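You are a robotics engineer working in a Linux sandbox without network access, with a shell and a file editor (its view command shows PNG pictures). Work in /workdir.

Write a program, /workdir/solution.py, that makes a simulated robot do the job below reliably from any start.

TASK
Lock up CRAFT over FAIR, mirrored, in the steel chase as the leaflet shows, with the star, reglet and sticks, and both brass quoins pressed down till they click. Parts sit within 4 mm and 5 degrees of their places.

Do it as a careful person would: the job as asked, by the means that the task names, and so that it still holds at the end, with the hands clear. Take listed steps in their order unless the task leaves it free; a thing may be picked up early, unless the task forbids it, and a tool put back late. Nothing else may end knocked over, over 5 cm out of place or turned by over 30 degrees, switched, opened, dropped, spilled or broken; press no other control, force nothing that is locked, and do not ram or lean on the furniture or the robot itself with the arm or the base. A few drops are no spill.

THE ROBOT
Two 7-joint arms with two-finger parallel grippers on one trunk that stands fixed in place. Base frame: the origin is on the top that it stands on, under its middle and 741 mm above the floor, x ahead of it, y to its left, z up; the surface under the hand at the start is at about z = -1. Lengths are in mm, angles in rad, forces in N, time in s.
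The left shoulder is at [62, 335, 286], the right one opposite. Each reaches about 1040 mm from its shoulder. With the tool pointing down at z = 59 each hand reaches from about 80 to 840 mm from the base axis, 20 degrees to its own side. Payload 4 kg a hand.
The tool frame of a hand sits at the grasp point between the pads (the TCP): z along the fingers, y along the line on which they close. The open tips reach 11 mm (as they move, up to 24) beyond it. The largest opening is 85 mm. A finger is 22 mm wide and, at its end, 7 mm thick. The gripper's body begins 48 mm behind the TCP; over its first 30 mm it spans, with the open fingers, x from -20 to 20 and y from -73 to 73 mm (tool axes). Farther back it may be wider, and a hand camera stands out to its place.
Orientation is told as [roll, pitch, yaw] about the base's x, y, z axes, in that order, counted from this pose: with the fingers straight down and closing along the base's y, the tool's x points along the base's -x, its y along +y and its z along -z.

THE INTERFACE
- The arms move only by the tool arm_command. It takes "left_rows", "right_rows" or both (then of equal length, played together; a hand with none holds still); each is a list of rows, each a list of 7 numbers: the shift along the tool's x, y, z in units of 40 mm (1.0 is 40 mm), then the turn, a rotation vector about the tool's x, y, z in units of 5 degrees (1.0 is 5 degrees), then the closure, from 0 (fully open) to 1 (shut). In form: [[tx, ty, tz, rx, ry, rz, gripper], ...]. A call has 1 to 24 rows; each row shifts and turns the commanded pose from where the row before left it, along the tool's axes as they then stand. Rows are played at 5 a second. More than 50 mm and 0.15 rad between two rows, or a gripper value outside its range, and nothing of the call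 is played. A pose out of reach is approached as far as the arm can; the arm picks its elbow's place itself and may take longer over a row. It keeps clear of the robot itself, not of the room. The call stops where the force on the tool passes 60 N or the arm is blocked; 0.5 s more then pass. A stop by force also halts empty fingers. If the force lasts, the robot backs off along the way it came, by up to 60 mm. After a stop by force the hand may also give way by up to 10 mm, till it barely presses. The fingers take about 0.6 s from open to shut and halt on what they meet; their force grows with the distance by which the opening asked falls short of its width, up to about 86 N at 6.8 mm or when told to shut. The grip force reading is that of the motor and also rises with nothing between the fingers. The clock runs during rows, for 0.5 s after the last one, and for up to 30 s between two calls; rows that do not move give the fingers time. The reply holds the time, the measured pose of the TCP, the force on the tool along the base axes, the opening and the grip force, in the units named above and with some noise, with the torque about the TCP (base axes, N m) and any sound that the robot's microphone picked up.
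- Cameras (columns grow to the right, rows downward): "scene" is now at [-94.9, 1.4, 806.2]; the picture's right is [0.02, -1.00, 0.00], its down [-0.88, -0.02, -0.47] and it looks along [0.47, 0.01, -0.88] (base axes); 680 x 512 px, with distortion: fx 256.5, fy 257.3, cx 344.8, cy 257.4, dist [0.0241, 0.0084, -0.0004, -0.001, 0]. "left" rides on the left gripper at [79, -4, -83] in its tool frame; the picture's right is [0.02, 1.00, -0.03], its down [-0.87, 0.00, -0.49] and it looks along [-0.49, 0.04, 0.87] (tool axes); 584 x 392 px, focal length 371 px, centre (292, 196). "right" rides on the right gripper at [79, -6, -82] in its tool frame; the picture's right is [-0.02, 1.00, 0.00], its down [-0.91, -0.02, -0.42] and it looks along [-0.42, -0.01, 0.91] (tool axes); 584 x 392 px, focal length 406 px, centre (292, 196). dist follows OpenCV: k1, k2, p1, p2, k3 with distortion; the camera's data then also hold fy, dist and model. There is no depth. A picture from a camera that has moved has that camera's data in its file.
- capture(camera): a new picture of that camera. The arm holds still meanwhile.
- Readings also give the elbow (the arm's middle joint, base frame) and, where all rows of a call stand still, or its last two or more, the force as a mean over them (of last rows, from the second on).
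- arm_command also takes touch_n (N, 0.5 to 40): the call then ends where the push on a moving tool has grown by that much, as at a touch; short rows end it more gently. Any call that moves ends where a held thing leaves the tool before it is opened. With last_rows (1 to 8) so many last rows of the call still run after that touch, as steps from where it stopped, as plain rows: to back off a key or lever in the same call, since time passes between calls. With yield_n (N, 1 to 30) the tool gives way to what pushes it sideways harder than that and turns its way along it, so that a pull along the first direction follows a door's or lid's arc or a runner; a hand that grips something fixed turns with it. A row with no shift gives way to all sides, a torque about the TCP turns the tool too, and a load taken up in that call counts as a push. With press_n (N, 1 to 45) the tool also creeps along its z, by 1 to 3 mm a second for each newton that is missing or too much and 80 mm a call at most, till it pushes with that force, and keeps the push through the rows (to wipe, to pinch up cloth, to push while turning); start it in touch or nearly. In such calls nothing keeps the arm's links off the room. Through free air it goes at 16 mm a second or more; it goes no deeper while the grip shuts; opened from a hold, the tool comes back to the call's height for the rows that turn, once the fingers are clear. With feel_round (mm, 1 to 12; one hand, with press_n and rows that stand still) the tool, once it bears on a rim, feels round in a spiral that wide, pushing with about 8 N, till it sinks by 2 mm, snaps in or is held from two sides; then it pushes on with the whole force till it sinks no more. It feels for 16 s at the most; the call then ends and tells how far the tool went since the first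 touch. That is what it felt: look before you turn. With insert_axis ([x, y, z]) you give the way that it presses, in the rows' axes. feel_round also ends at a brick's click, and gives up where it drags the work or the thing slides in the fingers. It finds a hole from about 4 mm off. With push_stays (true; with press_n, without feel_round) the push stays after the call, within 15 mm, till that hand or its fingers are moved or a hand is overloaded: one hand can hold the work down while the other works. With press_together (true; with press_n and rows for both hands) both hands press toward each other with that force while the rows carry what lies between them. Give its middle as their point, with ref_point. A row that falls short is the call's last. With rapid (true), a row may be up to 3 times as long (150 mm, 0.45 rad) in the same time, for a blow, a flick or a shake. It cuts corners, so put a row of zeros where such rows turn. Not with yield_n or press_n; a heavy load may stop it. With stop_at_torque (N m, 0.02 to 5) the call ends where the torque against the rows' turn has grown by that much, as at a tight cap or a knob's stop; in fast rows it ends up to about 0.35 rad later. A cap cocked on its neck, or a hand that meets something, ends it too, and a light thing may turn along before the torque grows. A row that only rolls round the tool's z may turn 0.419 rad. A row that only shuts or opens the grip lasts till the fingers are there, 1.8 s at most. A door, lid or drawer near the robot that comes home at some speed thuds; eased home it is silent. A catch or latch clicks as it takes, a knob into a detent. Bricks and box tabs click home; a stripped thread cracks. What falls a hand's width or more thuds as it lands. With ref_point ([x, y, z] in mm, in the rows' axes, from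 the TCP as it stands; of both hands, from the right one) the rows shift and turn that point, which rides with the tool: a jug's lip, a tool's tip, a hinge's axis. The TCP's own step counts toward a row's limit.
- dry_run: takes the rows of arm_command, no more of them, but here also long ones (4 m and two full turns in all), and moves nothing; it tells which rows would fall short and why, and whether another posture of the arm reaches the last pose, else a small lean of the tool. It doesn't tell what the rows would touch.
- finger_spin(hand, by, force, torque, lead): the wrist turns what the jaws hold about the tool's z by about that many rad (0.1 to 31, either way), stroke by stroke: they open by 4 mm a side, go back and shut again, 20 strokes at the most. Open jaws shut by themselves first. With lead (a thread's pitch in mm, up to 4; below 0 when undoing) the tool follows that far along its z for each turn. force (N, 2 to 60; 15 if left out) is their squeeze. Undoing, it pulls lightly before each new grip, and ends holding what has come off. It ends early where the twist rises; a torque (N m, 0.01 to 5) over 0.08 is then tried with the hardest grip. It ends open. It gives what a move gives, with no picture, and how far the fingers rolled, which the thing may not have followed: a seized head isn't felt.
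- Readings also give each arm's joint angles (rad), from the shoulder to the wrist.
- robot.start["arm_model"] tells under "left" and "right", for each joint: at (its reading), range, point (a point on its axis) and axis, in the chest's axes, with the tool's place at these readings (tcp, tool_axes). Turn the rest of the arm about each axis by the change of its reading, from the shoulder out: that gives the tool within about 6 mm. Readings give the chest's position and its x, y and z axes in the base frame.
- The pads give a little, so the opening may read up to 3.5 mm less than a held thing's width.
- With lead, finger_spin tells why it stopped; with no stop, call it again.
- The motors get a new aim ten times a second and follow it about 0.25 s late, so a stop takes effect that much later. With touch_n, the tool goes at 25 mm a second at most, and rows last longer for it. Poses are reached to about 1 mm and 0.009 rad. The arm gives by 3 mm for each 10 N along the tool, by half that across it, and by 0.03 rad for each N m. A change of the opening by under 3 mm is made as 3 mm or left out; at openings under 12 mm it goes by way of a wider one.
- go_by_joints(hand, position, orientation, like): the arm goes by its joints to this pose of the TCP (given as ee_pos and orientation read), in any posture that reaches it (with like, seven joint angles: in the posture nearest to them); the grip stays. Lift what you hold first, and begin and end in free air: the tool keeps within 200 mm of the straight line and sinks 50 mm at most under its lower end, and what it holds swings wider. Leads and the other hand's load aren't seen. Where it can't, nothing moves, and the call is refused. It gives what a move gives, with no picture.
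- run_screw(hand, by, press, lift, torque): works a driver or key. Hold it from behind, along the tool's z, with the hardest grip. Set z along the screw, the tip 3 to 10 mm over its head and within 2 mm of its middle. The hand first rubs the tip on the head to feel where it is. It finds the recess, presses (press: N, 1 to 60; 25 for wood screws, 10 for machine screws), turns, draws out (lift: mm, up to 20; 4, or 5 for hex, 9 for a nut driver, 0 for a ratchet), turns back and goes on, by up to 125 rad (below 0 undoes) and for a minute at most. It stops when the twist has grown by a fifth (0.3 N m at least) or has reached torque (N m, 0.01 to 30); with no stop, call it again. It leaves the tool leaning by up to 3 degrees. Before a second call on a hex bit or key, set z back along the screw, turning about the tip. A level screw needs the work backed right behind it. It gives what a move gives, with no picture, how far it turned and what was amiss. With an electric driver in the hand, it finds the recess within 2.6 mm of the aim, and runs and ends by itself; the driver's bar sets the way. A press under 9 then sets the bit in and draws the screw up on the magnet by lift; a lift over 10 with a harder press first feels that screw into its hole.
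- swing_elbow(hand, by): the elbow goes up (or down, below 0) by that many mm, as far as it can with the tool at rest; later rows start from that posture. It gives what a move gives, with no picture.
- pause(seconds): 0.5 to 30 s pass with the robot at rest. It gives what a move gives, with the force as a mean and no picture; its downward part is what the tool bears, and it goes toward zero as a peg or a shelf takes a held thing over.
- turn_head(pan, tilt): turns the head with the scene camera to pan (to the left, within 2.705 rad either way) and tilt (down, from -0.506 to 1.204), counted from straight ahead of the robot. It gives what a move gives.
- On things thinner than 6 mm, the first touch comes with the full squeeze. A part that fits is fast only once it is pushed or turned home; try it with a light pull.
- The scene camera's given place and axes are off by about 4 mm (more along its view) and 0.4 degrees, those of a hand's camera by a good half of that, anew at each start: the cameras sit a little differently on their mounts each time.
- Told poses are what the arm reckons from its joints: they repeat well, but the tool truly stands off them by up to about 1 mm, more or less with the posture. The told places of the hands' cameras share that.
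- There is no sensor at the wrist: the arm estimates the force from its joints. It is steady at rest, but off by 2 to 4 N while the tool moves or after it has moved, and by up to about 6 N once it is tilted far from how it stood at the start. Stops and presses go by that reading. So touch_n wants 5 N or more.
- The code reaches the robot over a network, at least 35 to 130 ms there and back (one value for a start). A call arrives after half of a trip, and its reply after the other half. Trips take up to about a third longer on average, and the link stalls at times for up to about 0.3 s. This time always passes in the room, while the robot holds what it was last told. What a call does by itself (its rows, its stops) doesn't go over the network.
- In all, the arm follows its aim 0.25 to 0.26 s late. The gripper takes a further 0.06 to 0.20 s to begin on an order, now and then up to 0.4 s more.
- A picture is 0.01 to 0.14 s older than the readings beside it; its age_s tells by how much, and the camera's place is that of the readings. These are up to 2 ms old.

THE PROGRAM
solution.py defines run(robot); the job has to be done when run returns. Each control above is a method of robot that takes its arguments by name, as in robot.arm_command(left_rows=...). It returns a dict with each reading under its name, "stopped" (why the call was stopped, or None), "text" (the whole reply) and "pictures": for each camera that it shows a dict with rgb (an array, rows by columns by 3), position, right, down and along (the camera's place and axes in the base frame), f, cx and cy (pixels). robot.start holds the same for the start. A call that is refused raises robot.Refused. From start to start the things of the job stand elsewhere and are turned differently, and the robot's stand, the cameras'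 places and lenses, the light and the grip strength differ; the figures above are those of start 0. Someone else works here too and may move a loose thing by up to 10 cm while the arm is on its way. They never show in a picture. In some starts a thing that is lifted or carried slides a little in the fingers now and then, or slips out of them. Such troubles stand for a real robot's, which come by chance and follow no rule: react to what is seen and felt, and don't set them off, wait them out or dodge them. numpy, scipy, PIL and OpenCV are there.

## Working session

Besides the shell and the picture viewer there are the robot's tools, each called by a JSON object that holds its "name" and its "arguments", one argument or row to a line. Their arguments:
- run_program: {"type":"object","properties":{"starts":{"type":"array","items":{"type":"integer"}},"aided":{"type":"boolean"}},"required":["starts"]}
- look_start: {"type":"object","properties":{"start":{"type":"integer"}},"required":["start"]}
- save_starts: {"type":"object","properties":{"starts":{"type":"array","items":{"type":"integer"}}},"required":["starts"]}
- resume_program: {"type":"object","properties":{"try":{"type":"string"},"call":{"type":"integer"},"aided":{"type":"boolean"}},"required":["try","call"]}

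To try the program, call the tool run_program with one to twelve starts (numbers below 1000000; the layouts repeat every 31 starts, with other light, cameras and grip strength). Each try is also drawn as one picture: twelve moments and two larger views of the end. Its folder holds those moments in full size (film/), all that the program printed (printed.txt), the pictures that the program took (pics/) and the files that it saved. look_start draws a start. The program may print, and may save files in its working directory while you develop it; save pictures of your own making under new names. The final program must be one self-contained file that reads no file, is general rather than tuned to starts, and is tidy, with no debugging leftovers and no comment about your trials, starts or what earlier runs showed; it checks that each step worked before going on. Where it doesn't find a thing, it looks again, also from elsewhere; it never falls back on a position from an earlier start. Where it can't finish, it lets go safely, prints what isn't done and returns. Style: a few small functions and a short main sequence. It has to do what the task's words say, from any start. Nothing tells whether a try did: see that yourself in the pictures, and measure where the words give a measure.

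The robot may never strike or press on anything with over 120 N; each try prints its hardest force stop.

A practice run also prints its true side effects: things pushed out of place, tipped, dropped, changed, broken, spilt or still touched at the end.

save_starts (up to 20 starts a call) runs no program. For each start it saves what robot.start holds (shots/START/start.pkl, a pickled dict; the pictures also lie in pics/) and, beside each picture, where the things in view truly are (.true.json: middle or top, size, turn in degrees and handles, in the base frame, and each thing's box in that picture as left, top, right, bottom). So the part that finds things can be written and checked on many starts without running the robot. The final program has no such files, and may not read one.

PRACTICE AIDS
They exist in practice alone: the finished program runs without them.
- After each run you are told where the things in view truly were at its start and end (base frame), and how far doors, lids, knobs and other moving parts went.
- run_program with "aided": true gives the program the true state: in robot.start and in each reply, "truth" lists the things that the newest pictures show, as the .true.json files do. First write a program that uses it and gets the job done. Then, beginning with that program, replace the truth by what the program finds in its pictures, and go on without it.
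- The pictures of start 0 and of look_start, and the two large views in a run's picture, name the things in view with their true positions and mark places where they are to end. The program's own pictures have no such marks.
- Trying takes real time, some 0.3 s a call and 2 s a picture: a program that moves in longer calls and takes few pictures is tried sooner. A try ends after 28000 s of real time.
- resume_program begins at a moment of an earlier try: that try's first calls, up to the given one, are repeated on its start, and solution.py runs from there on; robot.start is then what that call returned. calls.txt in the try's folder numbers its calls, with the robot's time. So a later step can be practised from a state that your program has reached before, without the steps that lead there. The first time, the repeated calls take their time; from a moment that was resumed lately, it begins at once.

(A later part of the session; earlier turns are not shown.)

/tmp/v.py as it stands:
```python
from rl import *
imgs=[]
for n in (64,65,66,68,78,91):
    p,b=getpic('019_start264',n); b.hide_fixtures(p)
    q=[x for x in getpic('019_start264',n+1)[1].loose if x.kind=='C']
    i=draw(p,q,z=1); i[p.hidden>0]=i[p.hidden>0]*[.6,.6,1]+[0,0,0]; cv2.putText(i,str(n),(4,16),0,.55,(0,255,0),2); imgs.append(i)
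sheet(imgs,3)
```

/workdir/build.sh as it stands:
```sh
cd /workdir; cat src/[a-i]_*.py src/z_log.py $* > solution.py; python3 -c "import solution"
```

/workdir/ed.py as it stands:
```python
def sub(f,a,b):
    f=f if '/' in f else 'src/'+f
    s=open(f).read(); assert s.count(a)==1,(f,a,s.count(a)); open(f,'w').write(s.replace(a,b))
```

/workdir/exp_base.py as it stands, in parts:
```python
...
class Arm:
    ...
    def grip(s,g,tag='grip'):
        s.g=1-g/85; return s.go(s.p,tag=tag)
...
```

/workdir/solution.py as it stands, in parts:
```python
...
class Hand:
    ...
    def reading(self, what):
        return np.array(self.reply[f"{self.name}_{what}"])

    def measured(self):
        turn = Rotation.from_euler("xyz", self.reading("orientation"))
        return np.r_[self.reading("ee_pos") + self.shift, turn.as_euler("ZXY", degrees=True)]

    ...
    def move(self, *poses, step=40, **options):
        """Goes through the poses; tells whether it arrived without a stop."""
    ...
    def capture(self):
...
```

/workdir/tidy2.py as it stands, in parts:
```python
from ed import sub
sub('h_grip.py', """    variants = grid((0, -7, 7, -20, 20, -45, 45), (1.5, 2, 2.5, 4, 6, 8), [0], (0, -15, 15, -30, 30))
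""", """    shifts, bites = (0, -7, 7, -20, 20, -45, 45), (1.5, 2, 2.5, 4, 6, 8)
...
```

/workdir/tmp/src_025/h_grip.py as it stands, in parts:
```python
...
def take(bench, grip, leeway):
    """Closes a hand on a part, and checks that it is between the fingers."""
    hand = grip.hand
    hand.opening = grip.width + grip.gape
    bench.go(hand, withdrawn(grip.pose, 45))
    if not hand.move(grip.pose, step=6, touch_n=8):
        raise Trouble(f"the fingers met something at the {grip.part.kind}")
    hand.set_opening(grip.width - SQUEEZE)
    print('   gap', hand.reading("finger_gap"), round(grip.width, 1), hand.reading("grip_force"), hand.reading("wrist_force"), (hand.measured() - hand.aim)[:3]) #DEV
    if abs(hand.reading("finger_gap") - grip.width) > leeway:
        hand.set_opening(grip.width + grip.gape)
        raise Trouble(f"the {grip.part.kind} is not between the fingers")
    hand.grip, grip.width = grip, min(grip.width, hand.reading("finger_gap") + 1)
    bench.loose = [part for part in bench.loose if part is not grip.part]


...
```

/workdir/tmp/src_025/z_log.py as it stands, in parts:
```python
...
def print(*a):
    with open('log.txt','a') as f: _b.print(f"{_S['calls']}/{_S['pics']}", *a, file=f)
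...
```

{"name": "run_program", "arguments": {
  "starts": [324,327,329,331,334,340],
  "aided": false
}}

```text
start 324: the program ran to its end; ended at 844 s after 533 calls; force stops 0; side effects: none; picture: runs/025_start324/film.png
truly, at the start (base frame, mm): letter c type block middle [596.0, -322.0, 10.0], turned -36.0 degrees; letter r type block middle [126.0, 214.0, 10.0], turned 98.0 degrees; letter a type block middle [256.0, -360.0, 10.0], turned 142.0 degrees; letter f type block middle [445.0, 144.0, 10.0], turned -13.0 degrees; letter t type block middle [422.0, -210.0, 10.0], turned 166.0 degrees; letter f type block middle [604.0, -413.0, 10.0], turned -95.0 degrees; letter a type block middle [167.0, -39.0, 10.0], turned -79.0 degrees; letter i type block middle [172.0, -177.0, 10.0], turned 45.0 degrees; letter r type block middle [191.0, 301.0, 10.0], turned 153.0 degrees; star type block middle [469.0, 62.0, 10.0], turned -25.0 degrees; thin red reglet middle [515.0, -199.0, 6.0], turned -89.0 degrees; short spacing stick middle [381.0, -299.0, 6.0], turned -89.0 degrees; long spacing stick middle [379.0, 324.0, 6.0], turned -129.0 degrees; short quoin middle [354.0, 187.0, 6.0], turned -154.0 degrees; long quoin middle [522.0, 377.0, 6.0], turned 120.0 degrees; letter o type block middle [454.0, 258.0, 10.0], turned -64.0 degrees
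truly, at the end (base frame, mm): letter c type block middle [381.0, -82.0, 14.0], turned -85.0 degrees; letter r type block middle [378.0, -52.0, 14.0], turned -85.0 degrees; letter a type block middle [330.0, -58.0, 14.0], turned -85.0 degrees; letter f type block middle [373.0, 9.0, 14.0], turned -85.0 degrees; letter t type block middle [371.0, 36.0, 14.0], turned -85.0 degrees; letter f type block middle [332.0, -87.0, 14.0], turned -85.0 degrees; letter a type block middle [376.0, -20.0, 14.0], turned -85.0 degrees; letter i type block middle [328.0, -34.0, 14.0], turned 95.0 degrees; letter r type block middle [326.0, -11.0, 14.0], turned -85.0 degrees; star type block middle [323.0, 24.0, 14.0], turned 5.0 degrees; thin red reglet middle [352.0, -27.0, 10.0], turned -85.0 degrees; short spacing stick middle [358.0, -106.0, 10.0], turned -175.0 degrees; long spacing stick middle [301.0, -37.0, 10.0], turned -85.0 degrees; short quoin middle [359.0, -121.0, 13.0], turned -85.0 degrees; long quoin middle [285.0, -32.0, 13.0], turned -85.0 degrees; letter s type block middle [486.0, -329.0, 21.0], turned -110.0 degrees
A step has failed: the short quoin is not between the fingers.
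The forme is locked up: both quoins have clicked.

start 327: the program ran to its end; ended at 944 s after 555 calls; force stops 0; side effects: none; picture: runs/025_start327/film.png
truly, at the start (base frame, mm): letter c type block middle [281.0, -169.0, 9.0], turned 164.0 degrees; letter r type block middle [144.0, -173.0, 9.0], turned -81.0 degrees; letter a type block middle [411.0, -262.0, 9.0], turned 66.0 degrees; letter f type block middle [188.0, 244.0, 9.0], turned -76.0 degrees; letter t type block middle [342.0, 258.0, 9.0], turned 144.0 degrees; letter f type block middle [424.0, 228.0, 9.0], turned 114.0 degrees; letter a type block middle [115.0, 216.0, 9.0], turned 57.0 degrees; letter i type block middle [149.0, 141.0, 9.0], turned 154.0 degrees; letter r type block middle [320.0, -271.0, 9.0], turned -60.0 degrees; star type block middle [378.0, -364.0, 9.0], turned 75.0 degrees; thin red reglet middle [230.0, 340.0, 6.0], turned -5.0 degrees; long spacing stick middle [443.0, -19.0, 6.0], turned -90.0 degrees; short quoin middle [327.0, 457.0, 6.0], turned 176.0 degrees; long quoin middle [178.0, -265.0, 6.0], turned 145.0 degrees; letter s type block middle [386.0, -166.0, 9.0], turned -86.0 degrees; poster leaflet middle [615.0, 100.0, 130.0], turned -88.0 degrees
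truly, at the end (base frame, mm): letter c type block middle [363.0, 19.0, 13.0], turned -89.0 degrees; letter r type block middle [363.0, 48.0, 13.0], turned -89.0 degrees; letter a type block middle [314.0, 45.0, 13.0], turned -89.0 degrees; letter f type block middle [315.0, 16.0, 13.0], turned -89.0 degrees; letter t type block middle [360.0, 135.0, 13.0], turned -89.0 degrees; letter f type block middle [361.0, 109.0, 13.0], turned -89.0 degrees; letter a type block middle [362.0, 80.0, 13.0], turned -89.0 degrees; letter i type block middle [314.0, 68.0, 13.0], turned 91.0 degrees; letter r type block middle [313.0, 91.0, 13.0], turned -88.0 degrees; star type block middle [312.0, 127.0, 13.0], turned -179.0 degrees; thin red reglet middle [338.0, 75.0, 9.0], turned 91.0 degrees; short spacing stick middle [339.0, -4.0, 9.0], turned 2.0 degrees; long spacing stick middle [287.0, 67.0, 9.0], turned -89.0 degrees; short quoin middle [339.0, -18.0, 12.0], turned -89.0 degrees; long quoin middle [272.0, 73.0, 12.0], turned 91.0 degrees; letter o type block middle [369.0, 360.0, 19.0], turned -99.0 degrees
A step has failed: the short stick has left the fingers.
The forme is locked up: both quoins have clicked.

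start 329: the program ran to its end; ended at 1932 s after 1007 calls; force stops 0; side effects: none; picture: runs/025_start329/film.png
truly, at the start (base frame, mm): letter c type block middle [312.0, -413.0, 7.0], turned -152.0 degrees; letter r type block middle [388.0, 190.0, 7.0], turned -105.0 degrees; letter a type block middle [255.0, 397.0, 7.0], turned -172.0 degrees; letter f type block middle [257.0, -193.0, 7.0], turned 5.0 degrees; letter t type block middle [359.0, -204.0, 7.0], turned 126.0 degrees; letter f type block middle [494.0, -330.0, 7.0], turned -40.0 degrees; letter a type block middle [176.0, 419.0, 7.0], turned -85.0 degrees; letter i type block middle [500.0, -440.0, 7.0], turned 63.0 degrees; letter r type block middle [437.0, 381.0, 7.0], turned -136.0 degrees; star type block middle [307.0, 211.0, 7.0], turned -87.0 degrees; thin red reglet middle [272.0, 331.0, 3.0], turned 173.0 degrees; short spacing stick middle [281.0, -301.0, 3.0], turned 70.0 degrees; long spacing stick middle [428.0, -49.0, 3.0], turned -96.0 degrees; short quoin middle [167.0, -162.0, 3.0], turned -18.0 degrees; long quoin middle [102.0, 124.0, 3.0], turned 131.0 degrees; poster leaflet middle [586.0, 77.0, 121.0], turned -86.0 degrees
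truly, at the end (base frame, mm): letter c type block middle [361.0, -1.0, 10.0], turned -95.0 degrees; letter r type block middle [364.0, 28.0, 10.0], turned -95.0 degrees; letter a type block middle [366.0, 60.0, 10.0], turned -95.0 degrees; letter f type block middle [369.0, 89.0, 10.0], turned -95.0 degrees; letter t type block middle [371.0, 115.0, 10.0], turned -95.0 degrees; letter f type block middle [312.0, 1.0, 10.0], turned -95.0 degrees; letter a type block middle [314.0, 30.0, 10.0], turned -95.0 degrees; letter i type block middle [317.0, 54.0, 10.0], turned -95.0 degrees; letter r type block middle [319.0, 76.0, 10.0], turned -95.0 degrees; star type block middle [322.0, 112.0, 10.0], turned -95.0 degrees; thin red reglet middle [342.0, 58.0, 7.0], turned -95.0 degrees; short spacing stick middle [335.0, -21.0, 7.0], turned 174.0 degrees; long spacing stick middle [290.0, 55.0, 7.0], turned -96.0 degrees; short quoin middle [333.0, -35.0, 10.0], turned -96.0 degrees; long quoin middle [276.0, 61.0, 18.0], turned 85.0 degrees; letter o type block middle [403.0, 324.0, 7.0], turned -43.0 degrees
A step has failed: the fingers met something at the F.
A step has failed: the fingers met something at the F.
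A step has failed: the I is not in its place.
A step has failed: the I cannot be taken out of the chase.
A step has failed: the I cannot be taken out of the chase.
A step has failed: the I cannot be taken out of the chase.
A step has failed: the long quoin has left the fingers.
A step has failed: the fingers met something at the long quoin.
A step has failed: the long quoin has left the fingers.
A step has failed: the long quoin does not go down.
A step has failed: the fingers met something at the long quoin.
A step has failed: the long quoin is not in its place.
Not done, since the long quoin is not in its place. Not in place: long quoin.

start 331: the program ran to its end; ended at 845 s after 523 calls; force stops 0; side effects: none; picture: runs/025_start331/film.png
truly, at the start (base frame, mm): letter c type block middle [400.0, 204.0, 10.0], turned -146.0 degrees; letter r type block middle [308.0, -323.0, 10.0], turned 58.0 degrees; letter a type block middle [87.0, 143.0, 10.0], turned -112.0 degrees; letter f type block middle [506.0, 329.0, 10.0], turned 111.0 degrees; letter t type block middle [377.0, -182.0, 10.0], turned 161.0 degrees; letter f type block middle [188.0, -36.0, 10.0], turned 48.0 degrees; letter a type block middle [289.0, 395.0, 10.0], turned 52.0 degrees; letter i type block middle [221.0, -196.0, 10.0], turned 105.0 degrees; letter r type block middle [538.0, -261.0, 10.0], turned -59.0 degrees; star type block middle [390.0, -315.0, 10.0], turned 168.0 degrees; thin red reglet middle [463.0, -40.0, 6.0], turned -91.0 degrees; short spacing stick middle [199.0, -315.0, 6.0], turned -64.0 degrees; long spacing stick middle [381.0, 298.0, 6.0], turned -5.0 degrees; short quoin middle [335.0, -249.0, 6.0], turned 147.0 degrees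; long quoin middle [183.0, 363.0, 6.0], turned -66.0 degrees; steel chase middle [327.0, 6.0, 8.0], turned -95.0 degrees
truly, at the end (base frame, mm): letter c type block middle [368.0, -42.0, 14.0], turned -97.0 degrees; letter r type block middle [324.0, 46.0, 14.0], turned -96.0 degrees; letter a type block middle [376.0, 26.0, 14.0], turned -97.0 degrees; letter f type block middle [315.0, -37.0, 14.0], turned -96.0 degrees; letter t type block middle [382.0, 86.0, 14.0], turned -97.0 degrees; letter f type block middle [379.0, 58.0, 14.0], turned -97.0 degrees; letter a type block middle [318.0, -5.0, 14.0], turned -96.0 degrees; letter i type block middle [321.0, 21.0, 14.0], turned 84.0 degrees; letter r type block middle [372.0, -9.0, 14.0], turned -97.0 degrees; star type block middle [329.0, 85.0, 14.0], turned -97.0 degrees; thin red reglet middle [348.0, 24.0, 11.0], turned -97.0 degrees; short spacing stick middle [338.0, -63.0, 11.0], turned -7.0 degrees; long spacing stick middle [292.0, 23.0, 11.0], turned -97.0 degrees; short quoin middle [336.0, -78.0, 14.0], turned 83.0 degrees; long quoin middle [276.0, 32.0, 14.0], turned 84.0 degrees
The forme is locked up: both quoins have clicked.

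start 334: the program ran to its end; ended at 822 s after 518 calls; force stops 0; side effects: none; picture: runs/025_start334/film.png
truly, at the start (base frame, mm): letter c type block middle [318.0, -316.0, 11.0], turned 115.0 degrees; letter r type block middle [279.0, 237.0, 11.0], turned -76.0 degrees; letter a type block middle [560.0, -335.0, 11.0], turned 93.0 degrees; letter f type block middle [96.0, -179.0, 11.0], turned 152.0 degrees; letter t type block middle [129.0, 43.0, 11.0], turned 139.0 degrees; letter f type block middle [372.0, 320.0, 11.0], turned -12.0 degrees; letter a type block middle [441.0, 380.0, 11.0], turned 52.0 degrees; letter i type block middle [367.0, 188.0, 11.0], turned -91.0 degrees; letter r type block middle [204.0, 244.0, 11.0], turned -127.0 degrees; star type block middle [450.0, -92.0, 11.0], turned 29.0 degrees; thin red reglet middle [425.0, 113.0, 7.0], turned 83.0 degrees; short spacing stick middle [509.0, -278.0, 7.0], turned -83.0 degrees; long spacing stick middle [231.0, 332.0, 7.0], turned -2.0 degrees; short quoin middle [247.0, -295.0, 7.0], turned -107.0 degrees; long quoin middle [355.0, 478.0, 7.0], turned -27.0 degrees; letter s type block middle [398.0, -295.0, 21.0], turned -113.0 degrees
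truly, at the end (base frame, mm): letter c type block middle [343.0, -45.0, 15.0], turned -89.0 degrees; letter r type block middle [343.0, -15.0, 15.0], turned -89.0 degrees; letter a type block middle [294.0, -18.0, 15.0], turned -89.0 degrees; letter f type block middle [295.0, -47.0, 15.0], turned -89.0 degrees; letter t type block middle [342.0, 73.0, 15.0], turned -89.0 degrees; letter f type block middle [342.0, 47.0, 15.0], turned -89.0 degrees; letter a type block middle [342.0, 17.0, 15.0], turned -89.0 degrees; letter i type block middle [294.0, 6.0, 15.0], turned -89.0 degrees; letter r type block middle [293.0, 29.0, 15.0], turned -89.0 degrees; star type block middle [293.0, 65.0, 15.0], turned 91.0 degrees; thin red reglet middle [318.0, 12.0, 11.0], turned 91.0 degrees; short spacing stick middle [319.0, -67.0, 11.0], turned 1.0 degrees; long spacing stick middle [267.0, 5.0, 11.0], turned 91.0 degrees; short quoin middle [319.0, -82.0, 14.0], turned -89.0 degrees; long quoin middle [252.0, 11.0, 14.0], turned 91.0 degrees; letter s type block middle [398.0, -295.0, 21.0], turned -113.0 degrees
The forme is locked up: both quoins have clicked.

start 340: the program ran to its end; ended at 889 s after 537 calls; force stops 0; side effects: none; picture: runs/025_start340/film.png
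truly, at the start (base frame, mm): letter c type block middle [181.0, -166.0, 13.0], turned 67.0 degrees; letter r type block middle [354.0, 145.0, 13.0], turned 118.0 degrees; letter a type block middle [167.0, -366.0, 13.0], turned 113.0 degrees; letter f type block middle [358.0, -295.0, 13.0], turned 18.0 degrees; letter t type block middle [177.0, -4.0, 13.0], turned -21.0 degrees; letter f type block middle [204.0, -300.0, 13.0], turned 86.0 degrees; letter a type block middle [424.0, 323.0, 13.0], turned 133.0 degrees; letter i type block middle [510.0, 50.0, 13.0], turned 151.0 degrees; letter r type block middle [424.0, -475.0, 13.0], turned -27.0 degrees; star type block middle [551.0, -413.0, 13.0], turned -58.0 degrees; thin red reglet middle [342.0, 334.0, 9.0], turned -124.0 degrees; short spacing stick middle [253.0, -482.0, 9.0], turned 160.0 degrees; long spacing stick middle [467.0, -71.0, 9.0], turned -99.0 degrees; short quoin middle [453.0, 225.0, 9.0], turned -154.0 degrees; long quoin middle [562.0, 343.0, 9.0], turned 110.0 degrees; letter o type block middle [453.0, 109.0, 13.0], turned -90.0 degrees
truly, at the end (base frame, mm): letter c type block middle [381.0, -155.0, 17.0], turned -93.0 degrees; letter r type block middle [383.0, -122.0, 17.0], turned -93.0 degrees; letter a type block middle [385.0, -86.0, 17.0], turned -93.0 degrees; letter f type block middle [387.0, -53.0, 17.0], turned -93.0 degrees; letter t type block middle [388.0, -24.0, 17.0], turned -93.0 degrees; letter f type block middle [327.0, -154.0, 17.0], turned -93.0 degrees; letter a type block middle [328.0, -121.0, 17.0], turned -93.0 degrees; letter i type block middle [330.0, -94.0, 17.0], turned -93.0 degrees; letter r type block middle [331.0, -69.0, 17.0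], turned -93.0 degrees; star type block middle [333.0, -29.0, 17.0], turned -93.0 degrees; thin red reglet middle [357.0, -89.0, 13.0], turned -93.0 degrees; short spacing stick middle [352.0, -178.0, 13.0], turned 177.0 degrees; long spacing stick middle [299.0, -95.0, 13.0], turned -93.0 degrees; short quoin middle [351.0, -195.0, 16.0], turned -93.0 degrees; long quoin middle [283.0, -86.0, 16.0], turned 87.0 degrees; letter s type block middle [472.0, -340.0, 11.0], turned -129.0 degrees
A step has failed: the F is not in its place.
The forme is locked up: both quoins have clicked.
```

View /workdir/runs/025_start329/film.png

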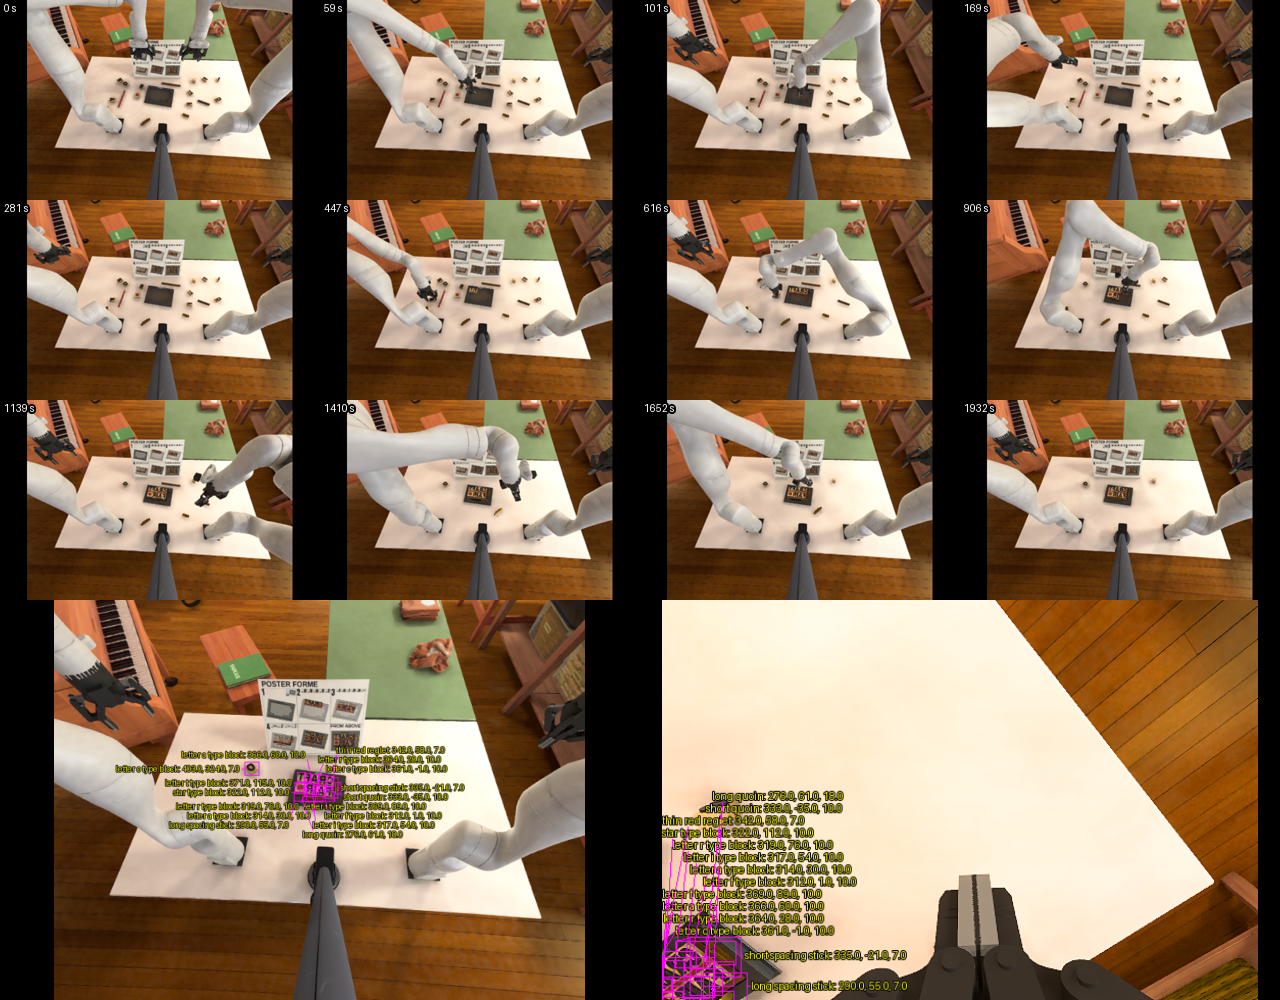

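```bash
cd /workdir/runs/025_start329 && ls; ls pics | wc -l; ls pics | grep png | tail -70 | tr '\n' ' '; head -c 1500 calls.txt; echo; cat ../../mont.py; cat ../../v.py
```

```text
calls.txt
film
film.png
pics
printed.txt
solution.py
314
489_left.png 492_left.png 495_left.png 505_left.png 508_left.png 511_left.png 514_left.png 517_left.png 520_left.png 523_left.png 531_left.png 535_left.png 538_left.png 541_left.png 544_left.png 547_left.png 550_left.png 572_right.png 577_right.png 589_right.png 598_right.png 602_right.png 618_right.png 627_right.png 636_right.png 640_right.png 649_right.png 658_right.png 661_right.png 670_left.png 679_left.png 695_left.png 705_left.png 726_right.png 742_right.png 751_right.png 771_left.png 794_left.png 797_left.png 800_left.png 803_left.png 806_left.png 809_left.png 812_left.png 816_left.png 827_left.png 844_left.png 847_left.png 850_left.png 854_left.png 857_left.png 860_left.png 863_left.png 872_left.png 893_left.png 896_left.png 899_left.png 902_left.png 905_left.png 908_left.png 911_left.png 918_right.png 928_left.png 961_right.png 970_right.png 985_left.png 988_left.png 991_left.png 994_left.png 997_left.png 1 1.6 s arm_command
2 3.2 s arm_command
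3 5.9 s arm_command
4 15.4 s go_by_joints
5 16.6 s arm_command
6 19.4 s arm_command
7 28.9 s go_by_joints
8 30.1 s arm_command
9 30.2 s capture
10 32.7 s dry_run
11 38.3 s arm_command
12 39.6 s arm_command
13 40.6 s arm_command
14 44.4 s arm_command
15 45.6 s arm_command
16 45.6 s dry_run
17 51.0 s arm_command
18 52.2 s arm_command
19 52.3 s capture
20 52.4 s dry_run
21 55.4 s arm_command
22 55.5 s capture
23 55.6 s dry_run
24 59.0 s arm_command
25 59.1 s capture
26 59.2 s dry_run
27 62.7 s arm_command
28 62.8 s capture
29 62.9 s dry_run
30 65.8 s arm_command
31 65.9 s capture
32 66.0 s dry_run
33 69.2 s arm_command
34 69.3 s capture
35 75.3 s dry_run
36 80.7 s arm_command
37 81.9 s arm_command
38 88.1 s go_by_joints
39 89.3 s arm_command
40 89.4 s dry_run
41 94.8 s arm_command
42 96.5 s arm_command
43 97.5 s arm_command
44 101.3 s arm_command
45 102.6 s arm_command
46 102.7 s dry_run
47 108.1 s arm_command
48 108.1 s capture
49 108.2 s dry_run
50 111.0 s arm_command
51 111.2 s capture
52 111.3 s dry_run
53 114.7 s arm_command
54 114.8 s capture
55 114.9 s dry_run
56 118.3 s arm_command
57 118.3 s capture
58 118.5 s dry_run
59 121.2 s arm_command
60 121.3 s capture
61 121.4 s dry_run
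62 124.6 s arm_command
63 124.7 s capture
64 131.1 s dry_run
65 134.9 s arm_command
66 135.0 s capture
67 141.2 s dry_run
68 145.0 s arm_command
69 145.0 s capture
70 149.2 s dry_run
71 152.0 s arm_command
72 152.1 s capture
73 157.5 s dry_run
74 161.5 s ar
import sys,cv2,numpy as np
def mont(files,out,cols,scale=1.0,crop=None,labels=None):
    ims=[]
    for i,f in enumerate(files):
        im=cv2.imread(f) if isinstance(f,str) else f
        if crop: im=im[crop[1]:crop[3],crop[0]:crop[2]]
        im=cv2.resize(im,None,fx=scale,fy=scale,interpolation=cv2.INTER_CUBIC if scale>1 else cv2.INTER_AREA).copy()
        lab=labels[i] if labels else (f[-40:] if isinstance(f,str) else str(i))
        cv2.putText(im,lab,(3,12),0,0.4,(0,255,0),1)
        ims.append(im)
    h=max(i.shape[0] for i in ims); w=max(i.shape[1] for i in ims)
    rows=(len(ims)+cols-1)//cols
    M=np.zeros((rows*h,cols*w,3),np.uint8)
    for i,im in enumerate(ims):
        M[i//cols*h:i//cols*h+im.shape[0],i%cols*w:i%cols*w+im.shape[1]]=im
    cv2.imwrite(out,M)
if __name__=='__main__':
    mont(sys.argv[4:],sys.argv[1],int(sys.argv[2]),float(sys.argv[3]))
from rl import *
imgs=[]
for a in sys.argv[1:]:
  r,ns=a.split(':')
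  for n in map(int,ns.split(',')):
    p,b=getpic(r,n); b.hide_fixtures(p)
    q=[x for x in getpic(r,n+1)[1].loose if p.shows(x.pose[None,:3])[0] or 1]
    i=draw(p,q,z=1); i[p.hidden>0]=i[p.hidden>0]*[.6,.6,1]+[0,0,0]; cv2.putText(i,str(n),(4,16),0,.55,(0,255,0),2); imgs.append(i)
sheet(imgs,3)
```

```bash
cd /workdir/runs/025_start329/pics && python3 ../../../mont.py /tmp/m.png 3 0.9 705_left.png 726_right.png 742_right.png 751_right.png 771_left.png 794_left.png 816_left.png 827_left.png 844_left.png 872_left.png 893_left.png 918_right.png; sed -n '705,1007p' ../calls.txt | grep -v dry_run | awk '{printf "%s:%s%s ", $1, substr($4,1,3), ($5==""?"":"["$5" "$6" "$7" "$8"]")}'
```

```text
705:arm 706:arm 707:arm 709:arm 710:arm 714:arm 715:arm 716:cap 719:arm 720:arm 723:arm 724:arm 725:arm 726:arm 727:arm 729:arm 730:arm 731:arm 733:arm 734:arm 736:arm 737:arm 738:cap 740:arm 741:cap 743:arm 744:cap 746:arm 747:cap 749:arm 750:cap 752:arm 753:cap 755:arm 756:cap 758:arm 759:cap 762:arm 763:arm 764:go_ 765:arm 768:arm 769:arm 770:cap 773:arm 774:arm 777:arm 778:arm 779:arm 780:arm 782:arm 783:arm 785:arm 786:arm 787:cap 789:arm 790:cap 792:arm 793:cap 795:arm 796:cap 798:arm 799:cap 801:arm 802:cap 804:arm 805:cap 808:arm 809:arm 812:arm 813:arm 814:cap 817:arm 818:arm 821:arm 822:arm 823:arm 824:arm 825:arm 826:arm 827:arm 829:arm 830:arm 832:arm 833:arm 834:cap 836:arm 837:cap 839:arm 840:cap 842:arm 843:cap 845:arm 846:cap 848:arm 849:cap 851:arm 852:cap 854:arm 855:arm 857:arm 858:arm 859:cap 861:arm 862:arm 866:arm 867:arm 868:cap 871:arm 872:arm 875:arm 876:arm 877:arm 878:arm 879:arm 881:arm 882:arm 884:arm 885:arm 886:arm 887:arm 888:arm 890:arm 891:arm 892:arm 894:arm 895:arm 896:arm 897:arm 900:arm 901:cap 904:arm 905:arm 906:arm 907:arm 909:arm 910:cap 911:arm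 912:arm 914:arm 915:arm 916:arm 917:arm 918:arm 920:arm 922:arm 923:arm 924:cap 926:arm 927:cap 929:arm 930:cap 932:arm 933:cap 935:arm 936:cap 938:arm 939:cap 941:arm 942:cap 945:arm 946:cap 948:arm 949:arm 952:arm 953:arm 954:arm 956:arm 958:arm 959:arm 960:cap 962:arm 963:cap 965:arm 966:cap 968:arm 969:cap 971:arm 972:cap 974:arm 975:cap 977:arm 978:cap 980:arm 981:arm 984:arm 985:cap 988:arm 989:arm 990:arm 991:arm 993:arm 994:cap 995:arm 996:arm 997:arm 998:arm 999:arm 1001:arm 1002:arm 1003:arm 1004:arm 1006:arm 1007:arm 
```

View /tmp/m.png

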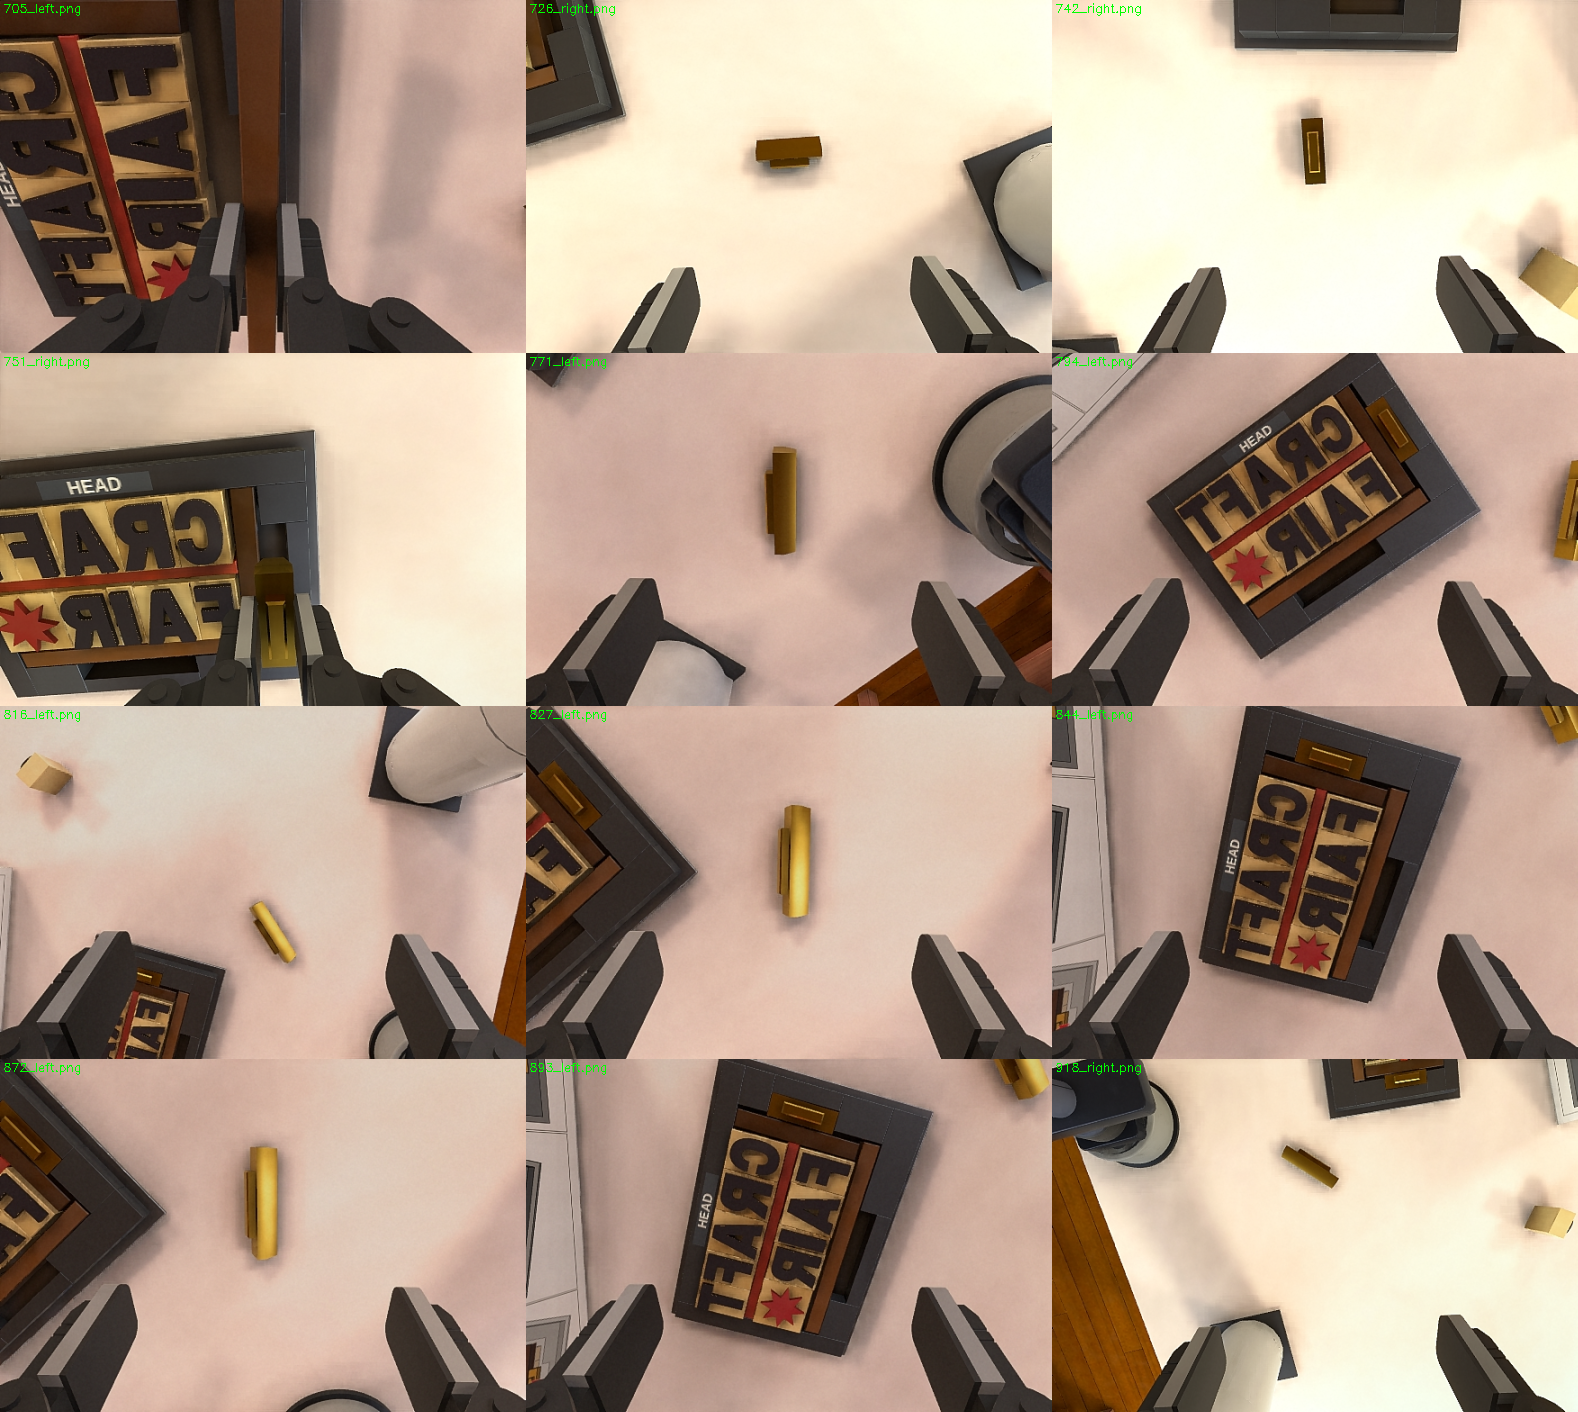

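```bash
cd /workdir && cp solution.py tmp/final_025.py && python3 - <<'EOF'
from ed import sub
sub('h_grip.py', """    if not hand.move(grip.pose, step=6, touch_n=8):
""", """    print('   take', hand.name, grip.pose.round(1), hand.reading("wrist_force")) #DEV
    if not hand.move(grip.pose, step=6, touch_n=8):
        print('   MET', (hand.measured() - grip.pose)[:3], hand.reading("wrist_force")); hand.capture() #DEV
""")
EOF
sh build.sh
```

```text
(no output)
```

{"name": "run_program", "arguments": {
  "starts": [329],
  "aided": true
}}

```text
start 329: the program ran to its end; ended at 1076 s after 661 calls; force stops 0; side effects: none; picture: runs/026_start329/film.png
truly, at the start (base frame, mm): letter c type block middle [312.0, -413.0, 7.0], turned -152.0 degrees; letter r type block middle [388.0, 190.0, 7.0], turned -105.0 degrees; letter a type block middle [255.0, 397.0, 7.0], turned -172.0 degrees; letter f type block middle [257.0, -193.0, 7.0], turned 5.0 degrees; letter t type block middle [359.0, -204.0, 7.0], turned 126.0 degrees; letter f type block middle [494.0, -330.0, 7.0], turned -40.0 degrees; letter a type block middle [176.0, 419.0, 7.0], turned -85.0 degrees; letter i type block middle [500.0, -440.0, 7.0], turned 63.0 degrees; letter r type block middle [437.0, 381.0, 7.0], turned -136.0 degrees; star type block middle [307.0, 211.0, 7.0], turned -87.0 degrees; thin red reglet middle [272.0, 331.0, 3.0], turned 173.0 degrees; short spacing stick middle [281.0, -301.0, 3.0], turned 70.0 degrees; long spacing stick middle [428.0, -49.0, 3.0], turned -96.0 degrees; short quoin middle [167.0, -162.0, 3.0], turned -18.0 degrees; long quoin middle [102.0, 124.0, 3.0], turned 131.0 degrees; poster leaflet middle [586.0,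 77.0, 121.0], turned -86.0 degrees
truly, at the end (base frame, mm): letter c type block middle [351.0, -8.0, 10.0], turned -97.0 degrees; letter r type block middle [355.0, 21.0, 10.0], turned -97.0 degrees; letter a type block middle [359.0, 53.0, 10.0], turned -97.0 degrees; letter f type block middle [362.0, 82.0, 10.0], turned -97.0 degrees; letter t type block middle [365.0, 107.0, 10.0], turned -97.0 degrees; letter f type block middle [303.0, -4.0, 10.0], turned -96.0 degrees; letter a type block middle [307.0, 25.0, 10.0], turned -97.0 degrees; letter i type block middle [309.0, 48.0, 10.0], turned 83.0 degrees; letter r type block middle [312.0, 71.0, 10.0], turned -97.0 degrees; star type block middle [316.0, 106.0, 10.0], turned -97.0 degrees; thin red reglet middle [334.0, 51.0, 7.0], turned -97.0 degrees; short spacing stick middle [325.0, -27.0, 7.0], turned 174.0 degrees; long spacing stick middle [283.0, 50.0, 7.0], turned -97.0 degrees; short quoin middle [323.0, -41.0, 10.0], turned -96.0 degrees; long quoin middle [269.0, 59.0, 10.0], turned 83.0 degrees; letter o type block middle [403.0, 324.0, 7.0], turned -43.0 degrees
```

```bash
cd /workdir/runs/026_start329 && grep -v "saw\|search\|posture\|slide\|chase \[" log.txt | cut -c1-190 | head -150
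```

```text
9/0 fixtures [323.5   37.5   -4.    83.75   0.99] 0.8295213780352634 509.72537925631934 66.07754730701943 274.0 0.8887499999999999 0.5329114220022493 [319.5    9.5   -4.    91.25   1.01] 0.7
34/6 calibrated left [0.   0.   4.33] [316.75  40.5    0.   -96.5    1.  ] [384.33 117.38 -96.46   1.     2.48  -2.29   4.42  -0.07  -0.03   0.22] 1.002 0.8873239436619719
37/6    STRAIGHTEN left [-2.81 -0.23 -1.85  1.66 -0.23  1.42  0.33]
63/12 calibrated right [0.   0.   4.69] [318.86  41.15   0.   -96.21   0.98] [384.31 117.95 -96.36   1.     0.44   0.25  -0.61   0.01  -0.23   0.04] 1.002 0.9347258485639687
88/19 T 0 189.9
96/20    take right [ 359.1 -204.3   33.2  125.5    0.     0. ] [ 0.5  2.6 -0.7]
98/20    gap 40.0 40.1 36.8 [-0.4  0.3  1.4] [-0.65  0.12  0.72]
103/22    held [-0.66  0.53  1.  ] 1.0 191
104/22    down -0.6 [-0.04  0.4   0.7 ]
112/23    CHECK T [ 0.07 -0.6   0.    0.    0.    0.  ] 194
112/23 F 0 225.3
115/23    STRAIGHTEN right [-1.72  0.35 -1.42  1.66  0.34  1.44 -0.39]
125/24    take left [ 256.8 -193.    33.2  185.     0.     0. ] [0.5 1.8 0.3]
127/24    gap 40.0 40.1 36.2 [-0.3  0.4 -0.7] [-0.9  -0.28  0.66]
132/26    held [ 0.66 -0.53 -0.  ] 1.015 265
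133/26    down 0.1 [-0.71  0.02  0.6 ]
141/27    CHECK F [-0.46 -1.26  0.    1.5   0.    0.  ] 208
141/27 A 0 271.7
151/28    take left [260.7 397.9  26.9 188.5   0.  -15. ] [-1.5  1.2 -0.4]
153/28    gap 40.0 40.1 35.8 [-0.1  1.8  4.2] [0.19 0.18 0.55]
171/30    take right [168.4 159.7  33.2 180.5   0.    0. ] [-0.1  0.   1. ]
173/30    gap 40.0 40.1 36.1 [-0.2 -0.6  0.1] [-1.93 -0.13 -0.78]
178/32    held [-1.26  0.46 -2.  ] 1.0 128
179/32    down -0.8 [-0.28 -0.23  0.1 ]
187/33    CHECK A [0.6  0.07 0.   0.5  0.   0.  ] 244
187/33 R 0 346.1
194/34    take right [388.4 189.6  33.2 255.5   0.    0. ] [-0.1  0.4  1.8]
196/34    gap 40.0 40.1 36.7 [-0.5  1.7  1.2] [-0.21  0.3  -0.68]
201/36    held [0.53 0.66 0.5 ] 1.0 80
202/36    down -0.3 [0.04 0.51 0.2 ]
210/37    CHECK R [ 0.6   0.07  0.   -0.    0.    0.  ] 254
210/37 C 0 371.8
217/38    take right [ 312.7 -413.5   33.2  208.     0.     0. ] [-0.3  1.6  0. ]
219/38    gap 40.0 40.1 36.8 [-0.5  1.2 -0.6] [ 0.17 -0.17  0.32]
224/40    held [-0.07  0.6   0.5 ] 1.0 188
225/40    down -0.5 [-0.35 -1.35  0.9 ]
233/41    CHECK C [ 0.07 -0.6   0.    2.5   0.    0.  ] 224
233/41 reglet 0 405.9
240/42    take right [271.9 331.2  32.  172.5   0.    0. ] [ 0.7  0.6 -1. ]
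242/42    gap 8.0 8.0 37.0 [-1.5  0.4  0.8] [-0.06 -0.01  0.17]
247/44    held [-0.13  1.19  0.5 ] 1.0 125
248/44    down -0.2 [0.35 0.44 1.7 ]
260/45    CHECK reglet [0. 0. 0. 0. 0. 0.] 218
260/45 star 0 444.5
267/46    take right [307.6 212.   33.2 273.    0.    0. ] [ 0.2  0.3 -0.2]
269/46    gap 40.0 40.1 36.4 [-1.1 -1.8 -0.4] [ 0.08 -0.24  0.12]
274/48    held [0.53 0.66 0.  ] 1.0 300
275/48    down 0.1 [-0.84  0.31 -0.2 ]
283/49    CHECK star [ 0.  0.  0. -0.  0.  0.] 265
283/49 R 0 470.1
293/50    take left [437.6 380.7  33.2 223.    0.    0. ] [0.3 1.  0.2]
295/50    gap 40.5 40.1 29.4 [ 0.4  1.3 -1.1] [0.7  0.71 0.36]
300/52    held [ 0.6   0.07 -0.5 ] 0.965 150
301/52    down -0.2 [-0.45  0.45 -0.5 ]
309/53    CHECK R [ 0.66 -0.53  0.   -0.    0.    0.  ] 261
309/53 I 0 507.4
319/54    take right [ 498.2 -444.    33.2  244.5    0.     0. ] [-1.8 -0.8  0.4]
321/54    gap 40.5 40.1 29.7 [ 0.1 -0.4  1.9] [-0.03  0.08 -0.08]
323/55    ! ['stopped in row 4 (right hand): the held thing left the tool; the commanded pose is now the measured one']
323/55 A step has failed: the I has left the fingers.
328/56 I 1 534.5
338/58    take right [ 502.7 -445.9   33.2  236.5    0.     0. ] [-1.3  0.9 -0.7]
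340/58    gap 40.0 40.1 29.9 [-0.2 -0.8  1.5] [ 0.05 -0.27  0.12]
346/60    held [0.99 1.93 0.  ] 1.035 79
347/60    down -0.4 [-2.   -1.03  0.5 ]
355/61    CHECK I [ 1.26 -0.46  0.    4.5   0.    0.  ] 96
355/61 A 0 570.6
362/62    take right [177.2 415.9  26.9 275.    0.   15. ] [-1.2  0.1  0.7]
364/62    gap 40.5 40.1 36.7 [-0.3  0.6  0.4] [ 0.21 -0.36 -0.09]
378/64    take right [201.  159.9  33.2 269.5   0.    0. ] [-1.  -0.4 -1.1]
380/64    gap 40.0 40.1 29.6 [0.5 0.7 3. ] [0.04 0.75 1.02]
385/66    held [0.47 1.26 0.  ] 1.0 159
386/66    down 0.2 [ 0.36 -0.56  0.8 ]
394/67    CHECK A [ 0.73 -1.13  0.    0.    0.    0.  ] 216
394/67 F 0 620.2
401/68    take right [ 494.7 -329.4   33.2  320.     0.     0. ] [ 0.1 -0.1  1.9]
403/68    gap 40.0 40.1 36.4 [ 1.9 -0.7  0.1] [ 0.09  0.32 -0.38]
408/70    held [-0.07  0.6  -0.5 ] 1.0 128
409/70    down 0.4 [-0.38 -0.24  0.7 ]
417/71    CHECK F [-0.4  -1.86  0.    2.    0.    0.  ] 158
417/71 short stick 0 650.8
428/72    take left [ 280.3 -300.4   34.    70.     0.     0. ] [-0.9  0.2  0.2]
430/72    gap 12.0 12.0 29.8 [-0.2  1.5  1.3] [ 0.58  0.59 -0.4 ]
435/74    held [-0.66  0.53  0.5 ] 1.0 50
436/74    down -0.6 [-1.33 -0.75 -0.6 ]
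446/74    touch -0.3 [-1.7  1.   1.3] False
447/74 long stick 0 698.6
454/75    take left [428.6 -47.9  34.   84.    0.    0. ] [-0.8  1.4 -0.2]
456/75    gap 12.0 12.0 29.6 [-1.4  0.6  0.1] [-0.07 -0.3  -0.2 ]
461/77    held [ 2.45 -0.34  0.  ] 1.0 196
462/77    down -0.0 [-0.75 -1.39 -0.3 ]
473/77    touch -0.2 [-0.7  1.   1.7] False
474/77 short quoin 0 735.4
485/78    take right [ 152.  -158.1   23.3  164.     0.    59.9] [ 0.5 -1.8 -3.5]
487/78    gap 47.6 47.4 30.9 [-0.4 -0.5 -0.8] [-0.83 -0.63 -0.03]
489/79    no way right True [ 152. -158.   68.  164.    0.   60.] [ 306. -140.   62.  180.    0.  -30.]
489/79 A step has failed: the right hand finds no way.
490/79    no way right True [ 152. -158.   68.  164.    0.   60.] [ 251. -154.   59.  120.    0.   60.]
496/80 short quoin 1 778.5
507/82    take right [ 150.4 -159.    20.8  165.     0.    59.9] [ 0.3 -2.9 -1.3]
509/82    gap 47.6 47.4 30.9 [ 0.3 -1.7 -1.6] [0.33 0.54 0.17]
511/83    no way right True [ 150. -159.   66.  165.    0.   60.] [ 304. -140.   62.  180.   -0.  -30.]
511/83 A step has failed: the right hand finds no way.
514/83    ! ["right hand out of reach, approached as far as the arm can: row 18 (row 18: the arm would meet the robot's body; short by 20.0 mm and 0.07 rad)"]
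520/84    STRAIGHTEN right [ 1.36 -0.64  1.3   1.71  0.62  1.62 -0.76]
522/84 short quoin 2 826.9
544/91     fallen [([395, -107, 29, -10, 0, 71], -15, -29), ([395, -107, 29, 170, 0, -71], -15, -29), ([273, 189, 20, -9, 0, -81], -14, -27), ([273, 189, 20, 171, 0, 81], -14, -27), ([281, 3
544/91    CHECK short quoin [-75.17 224.55   8.29  -2.64   0.   -81.18] -14
557/93    take right [ 234.  -165.5   25.3  132.     0.    44.9] [ 0.6 -2.4  0.5]
559/93    gap 47.6 47.4 30.7 [ 0.4 -0.9 -0.5] [-0.38 -0.21  0.21]
573/95    take right [ 263.4 -135.9   32.   241.     0.     0. ] [-0.4  0.  -1.1]
575/95    gap 15.3 15.0 32.1 [-0.4 -0.8  2.6] [-0.03 -0.28  0.39]
580/97    held [ 1.19  0.13 -0.  ] 1.0 81
581/97    down 0.2 [-1.64 -0.68  1.1 ]
588/97    touch 0.9 [-1.6 -1.2  2.6] False
589/97    press 0.3 [-2.1 -0.9 19. ] False
590/97    ! ['heard: snap']
590/97    press -0.4 [-5.2 -4.9 31.8] True
591/97 long quoin 0 950.2
594/97    STRAIGHTEN right [-2.78 -0.28 -1.77  1.68 -0.27  1.42  0.39]
610/98    take left [118.6 104.   28.5 131.   -0.1 -15. ] [-1.1  2.6  0.1]
612/98    gap 21.1 21.0 32.3 [-1.4  1.7  0.6] [ 1.1   0.45 -0.28]
619/99    take right [ 406.8 -155.9   84.   180.   -44.9  -15. ] [-1.5  2.3  1.9]
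621/99    gap 15.3 15.0 32.2 [-2.2  0.8  2.8] [ 0.09 -0.72 -0.55]
640/101    take right [ 382.  -140.5   32.   180.5    0.     0. ] [-1.8  2.   0.1]
642/101    gap 15.3 15.0 33.9 [0.2 0.1 3. ] [ 0.08 -0.4   0.29]
647/103    held [-0.07  0.6  -0.  ] 1.0 136
648/103    down -0.7 [-0.36 -0.34  0.5 ]
655/103    touch 1.4 [0.5 0.2 2.2] False
656/103    ! ['heard: snap']
656/103    press -0.0 [-2.2 -2.8 18.8] True
657/103 The forme is locked up: both quoins have clicked.
661/103 END 1030 118
```

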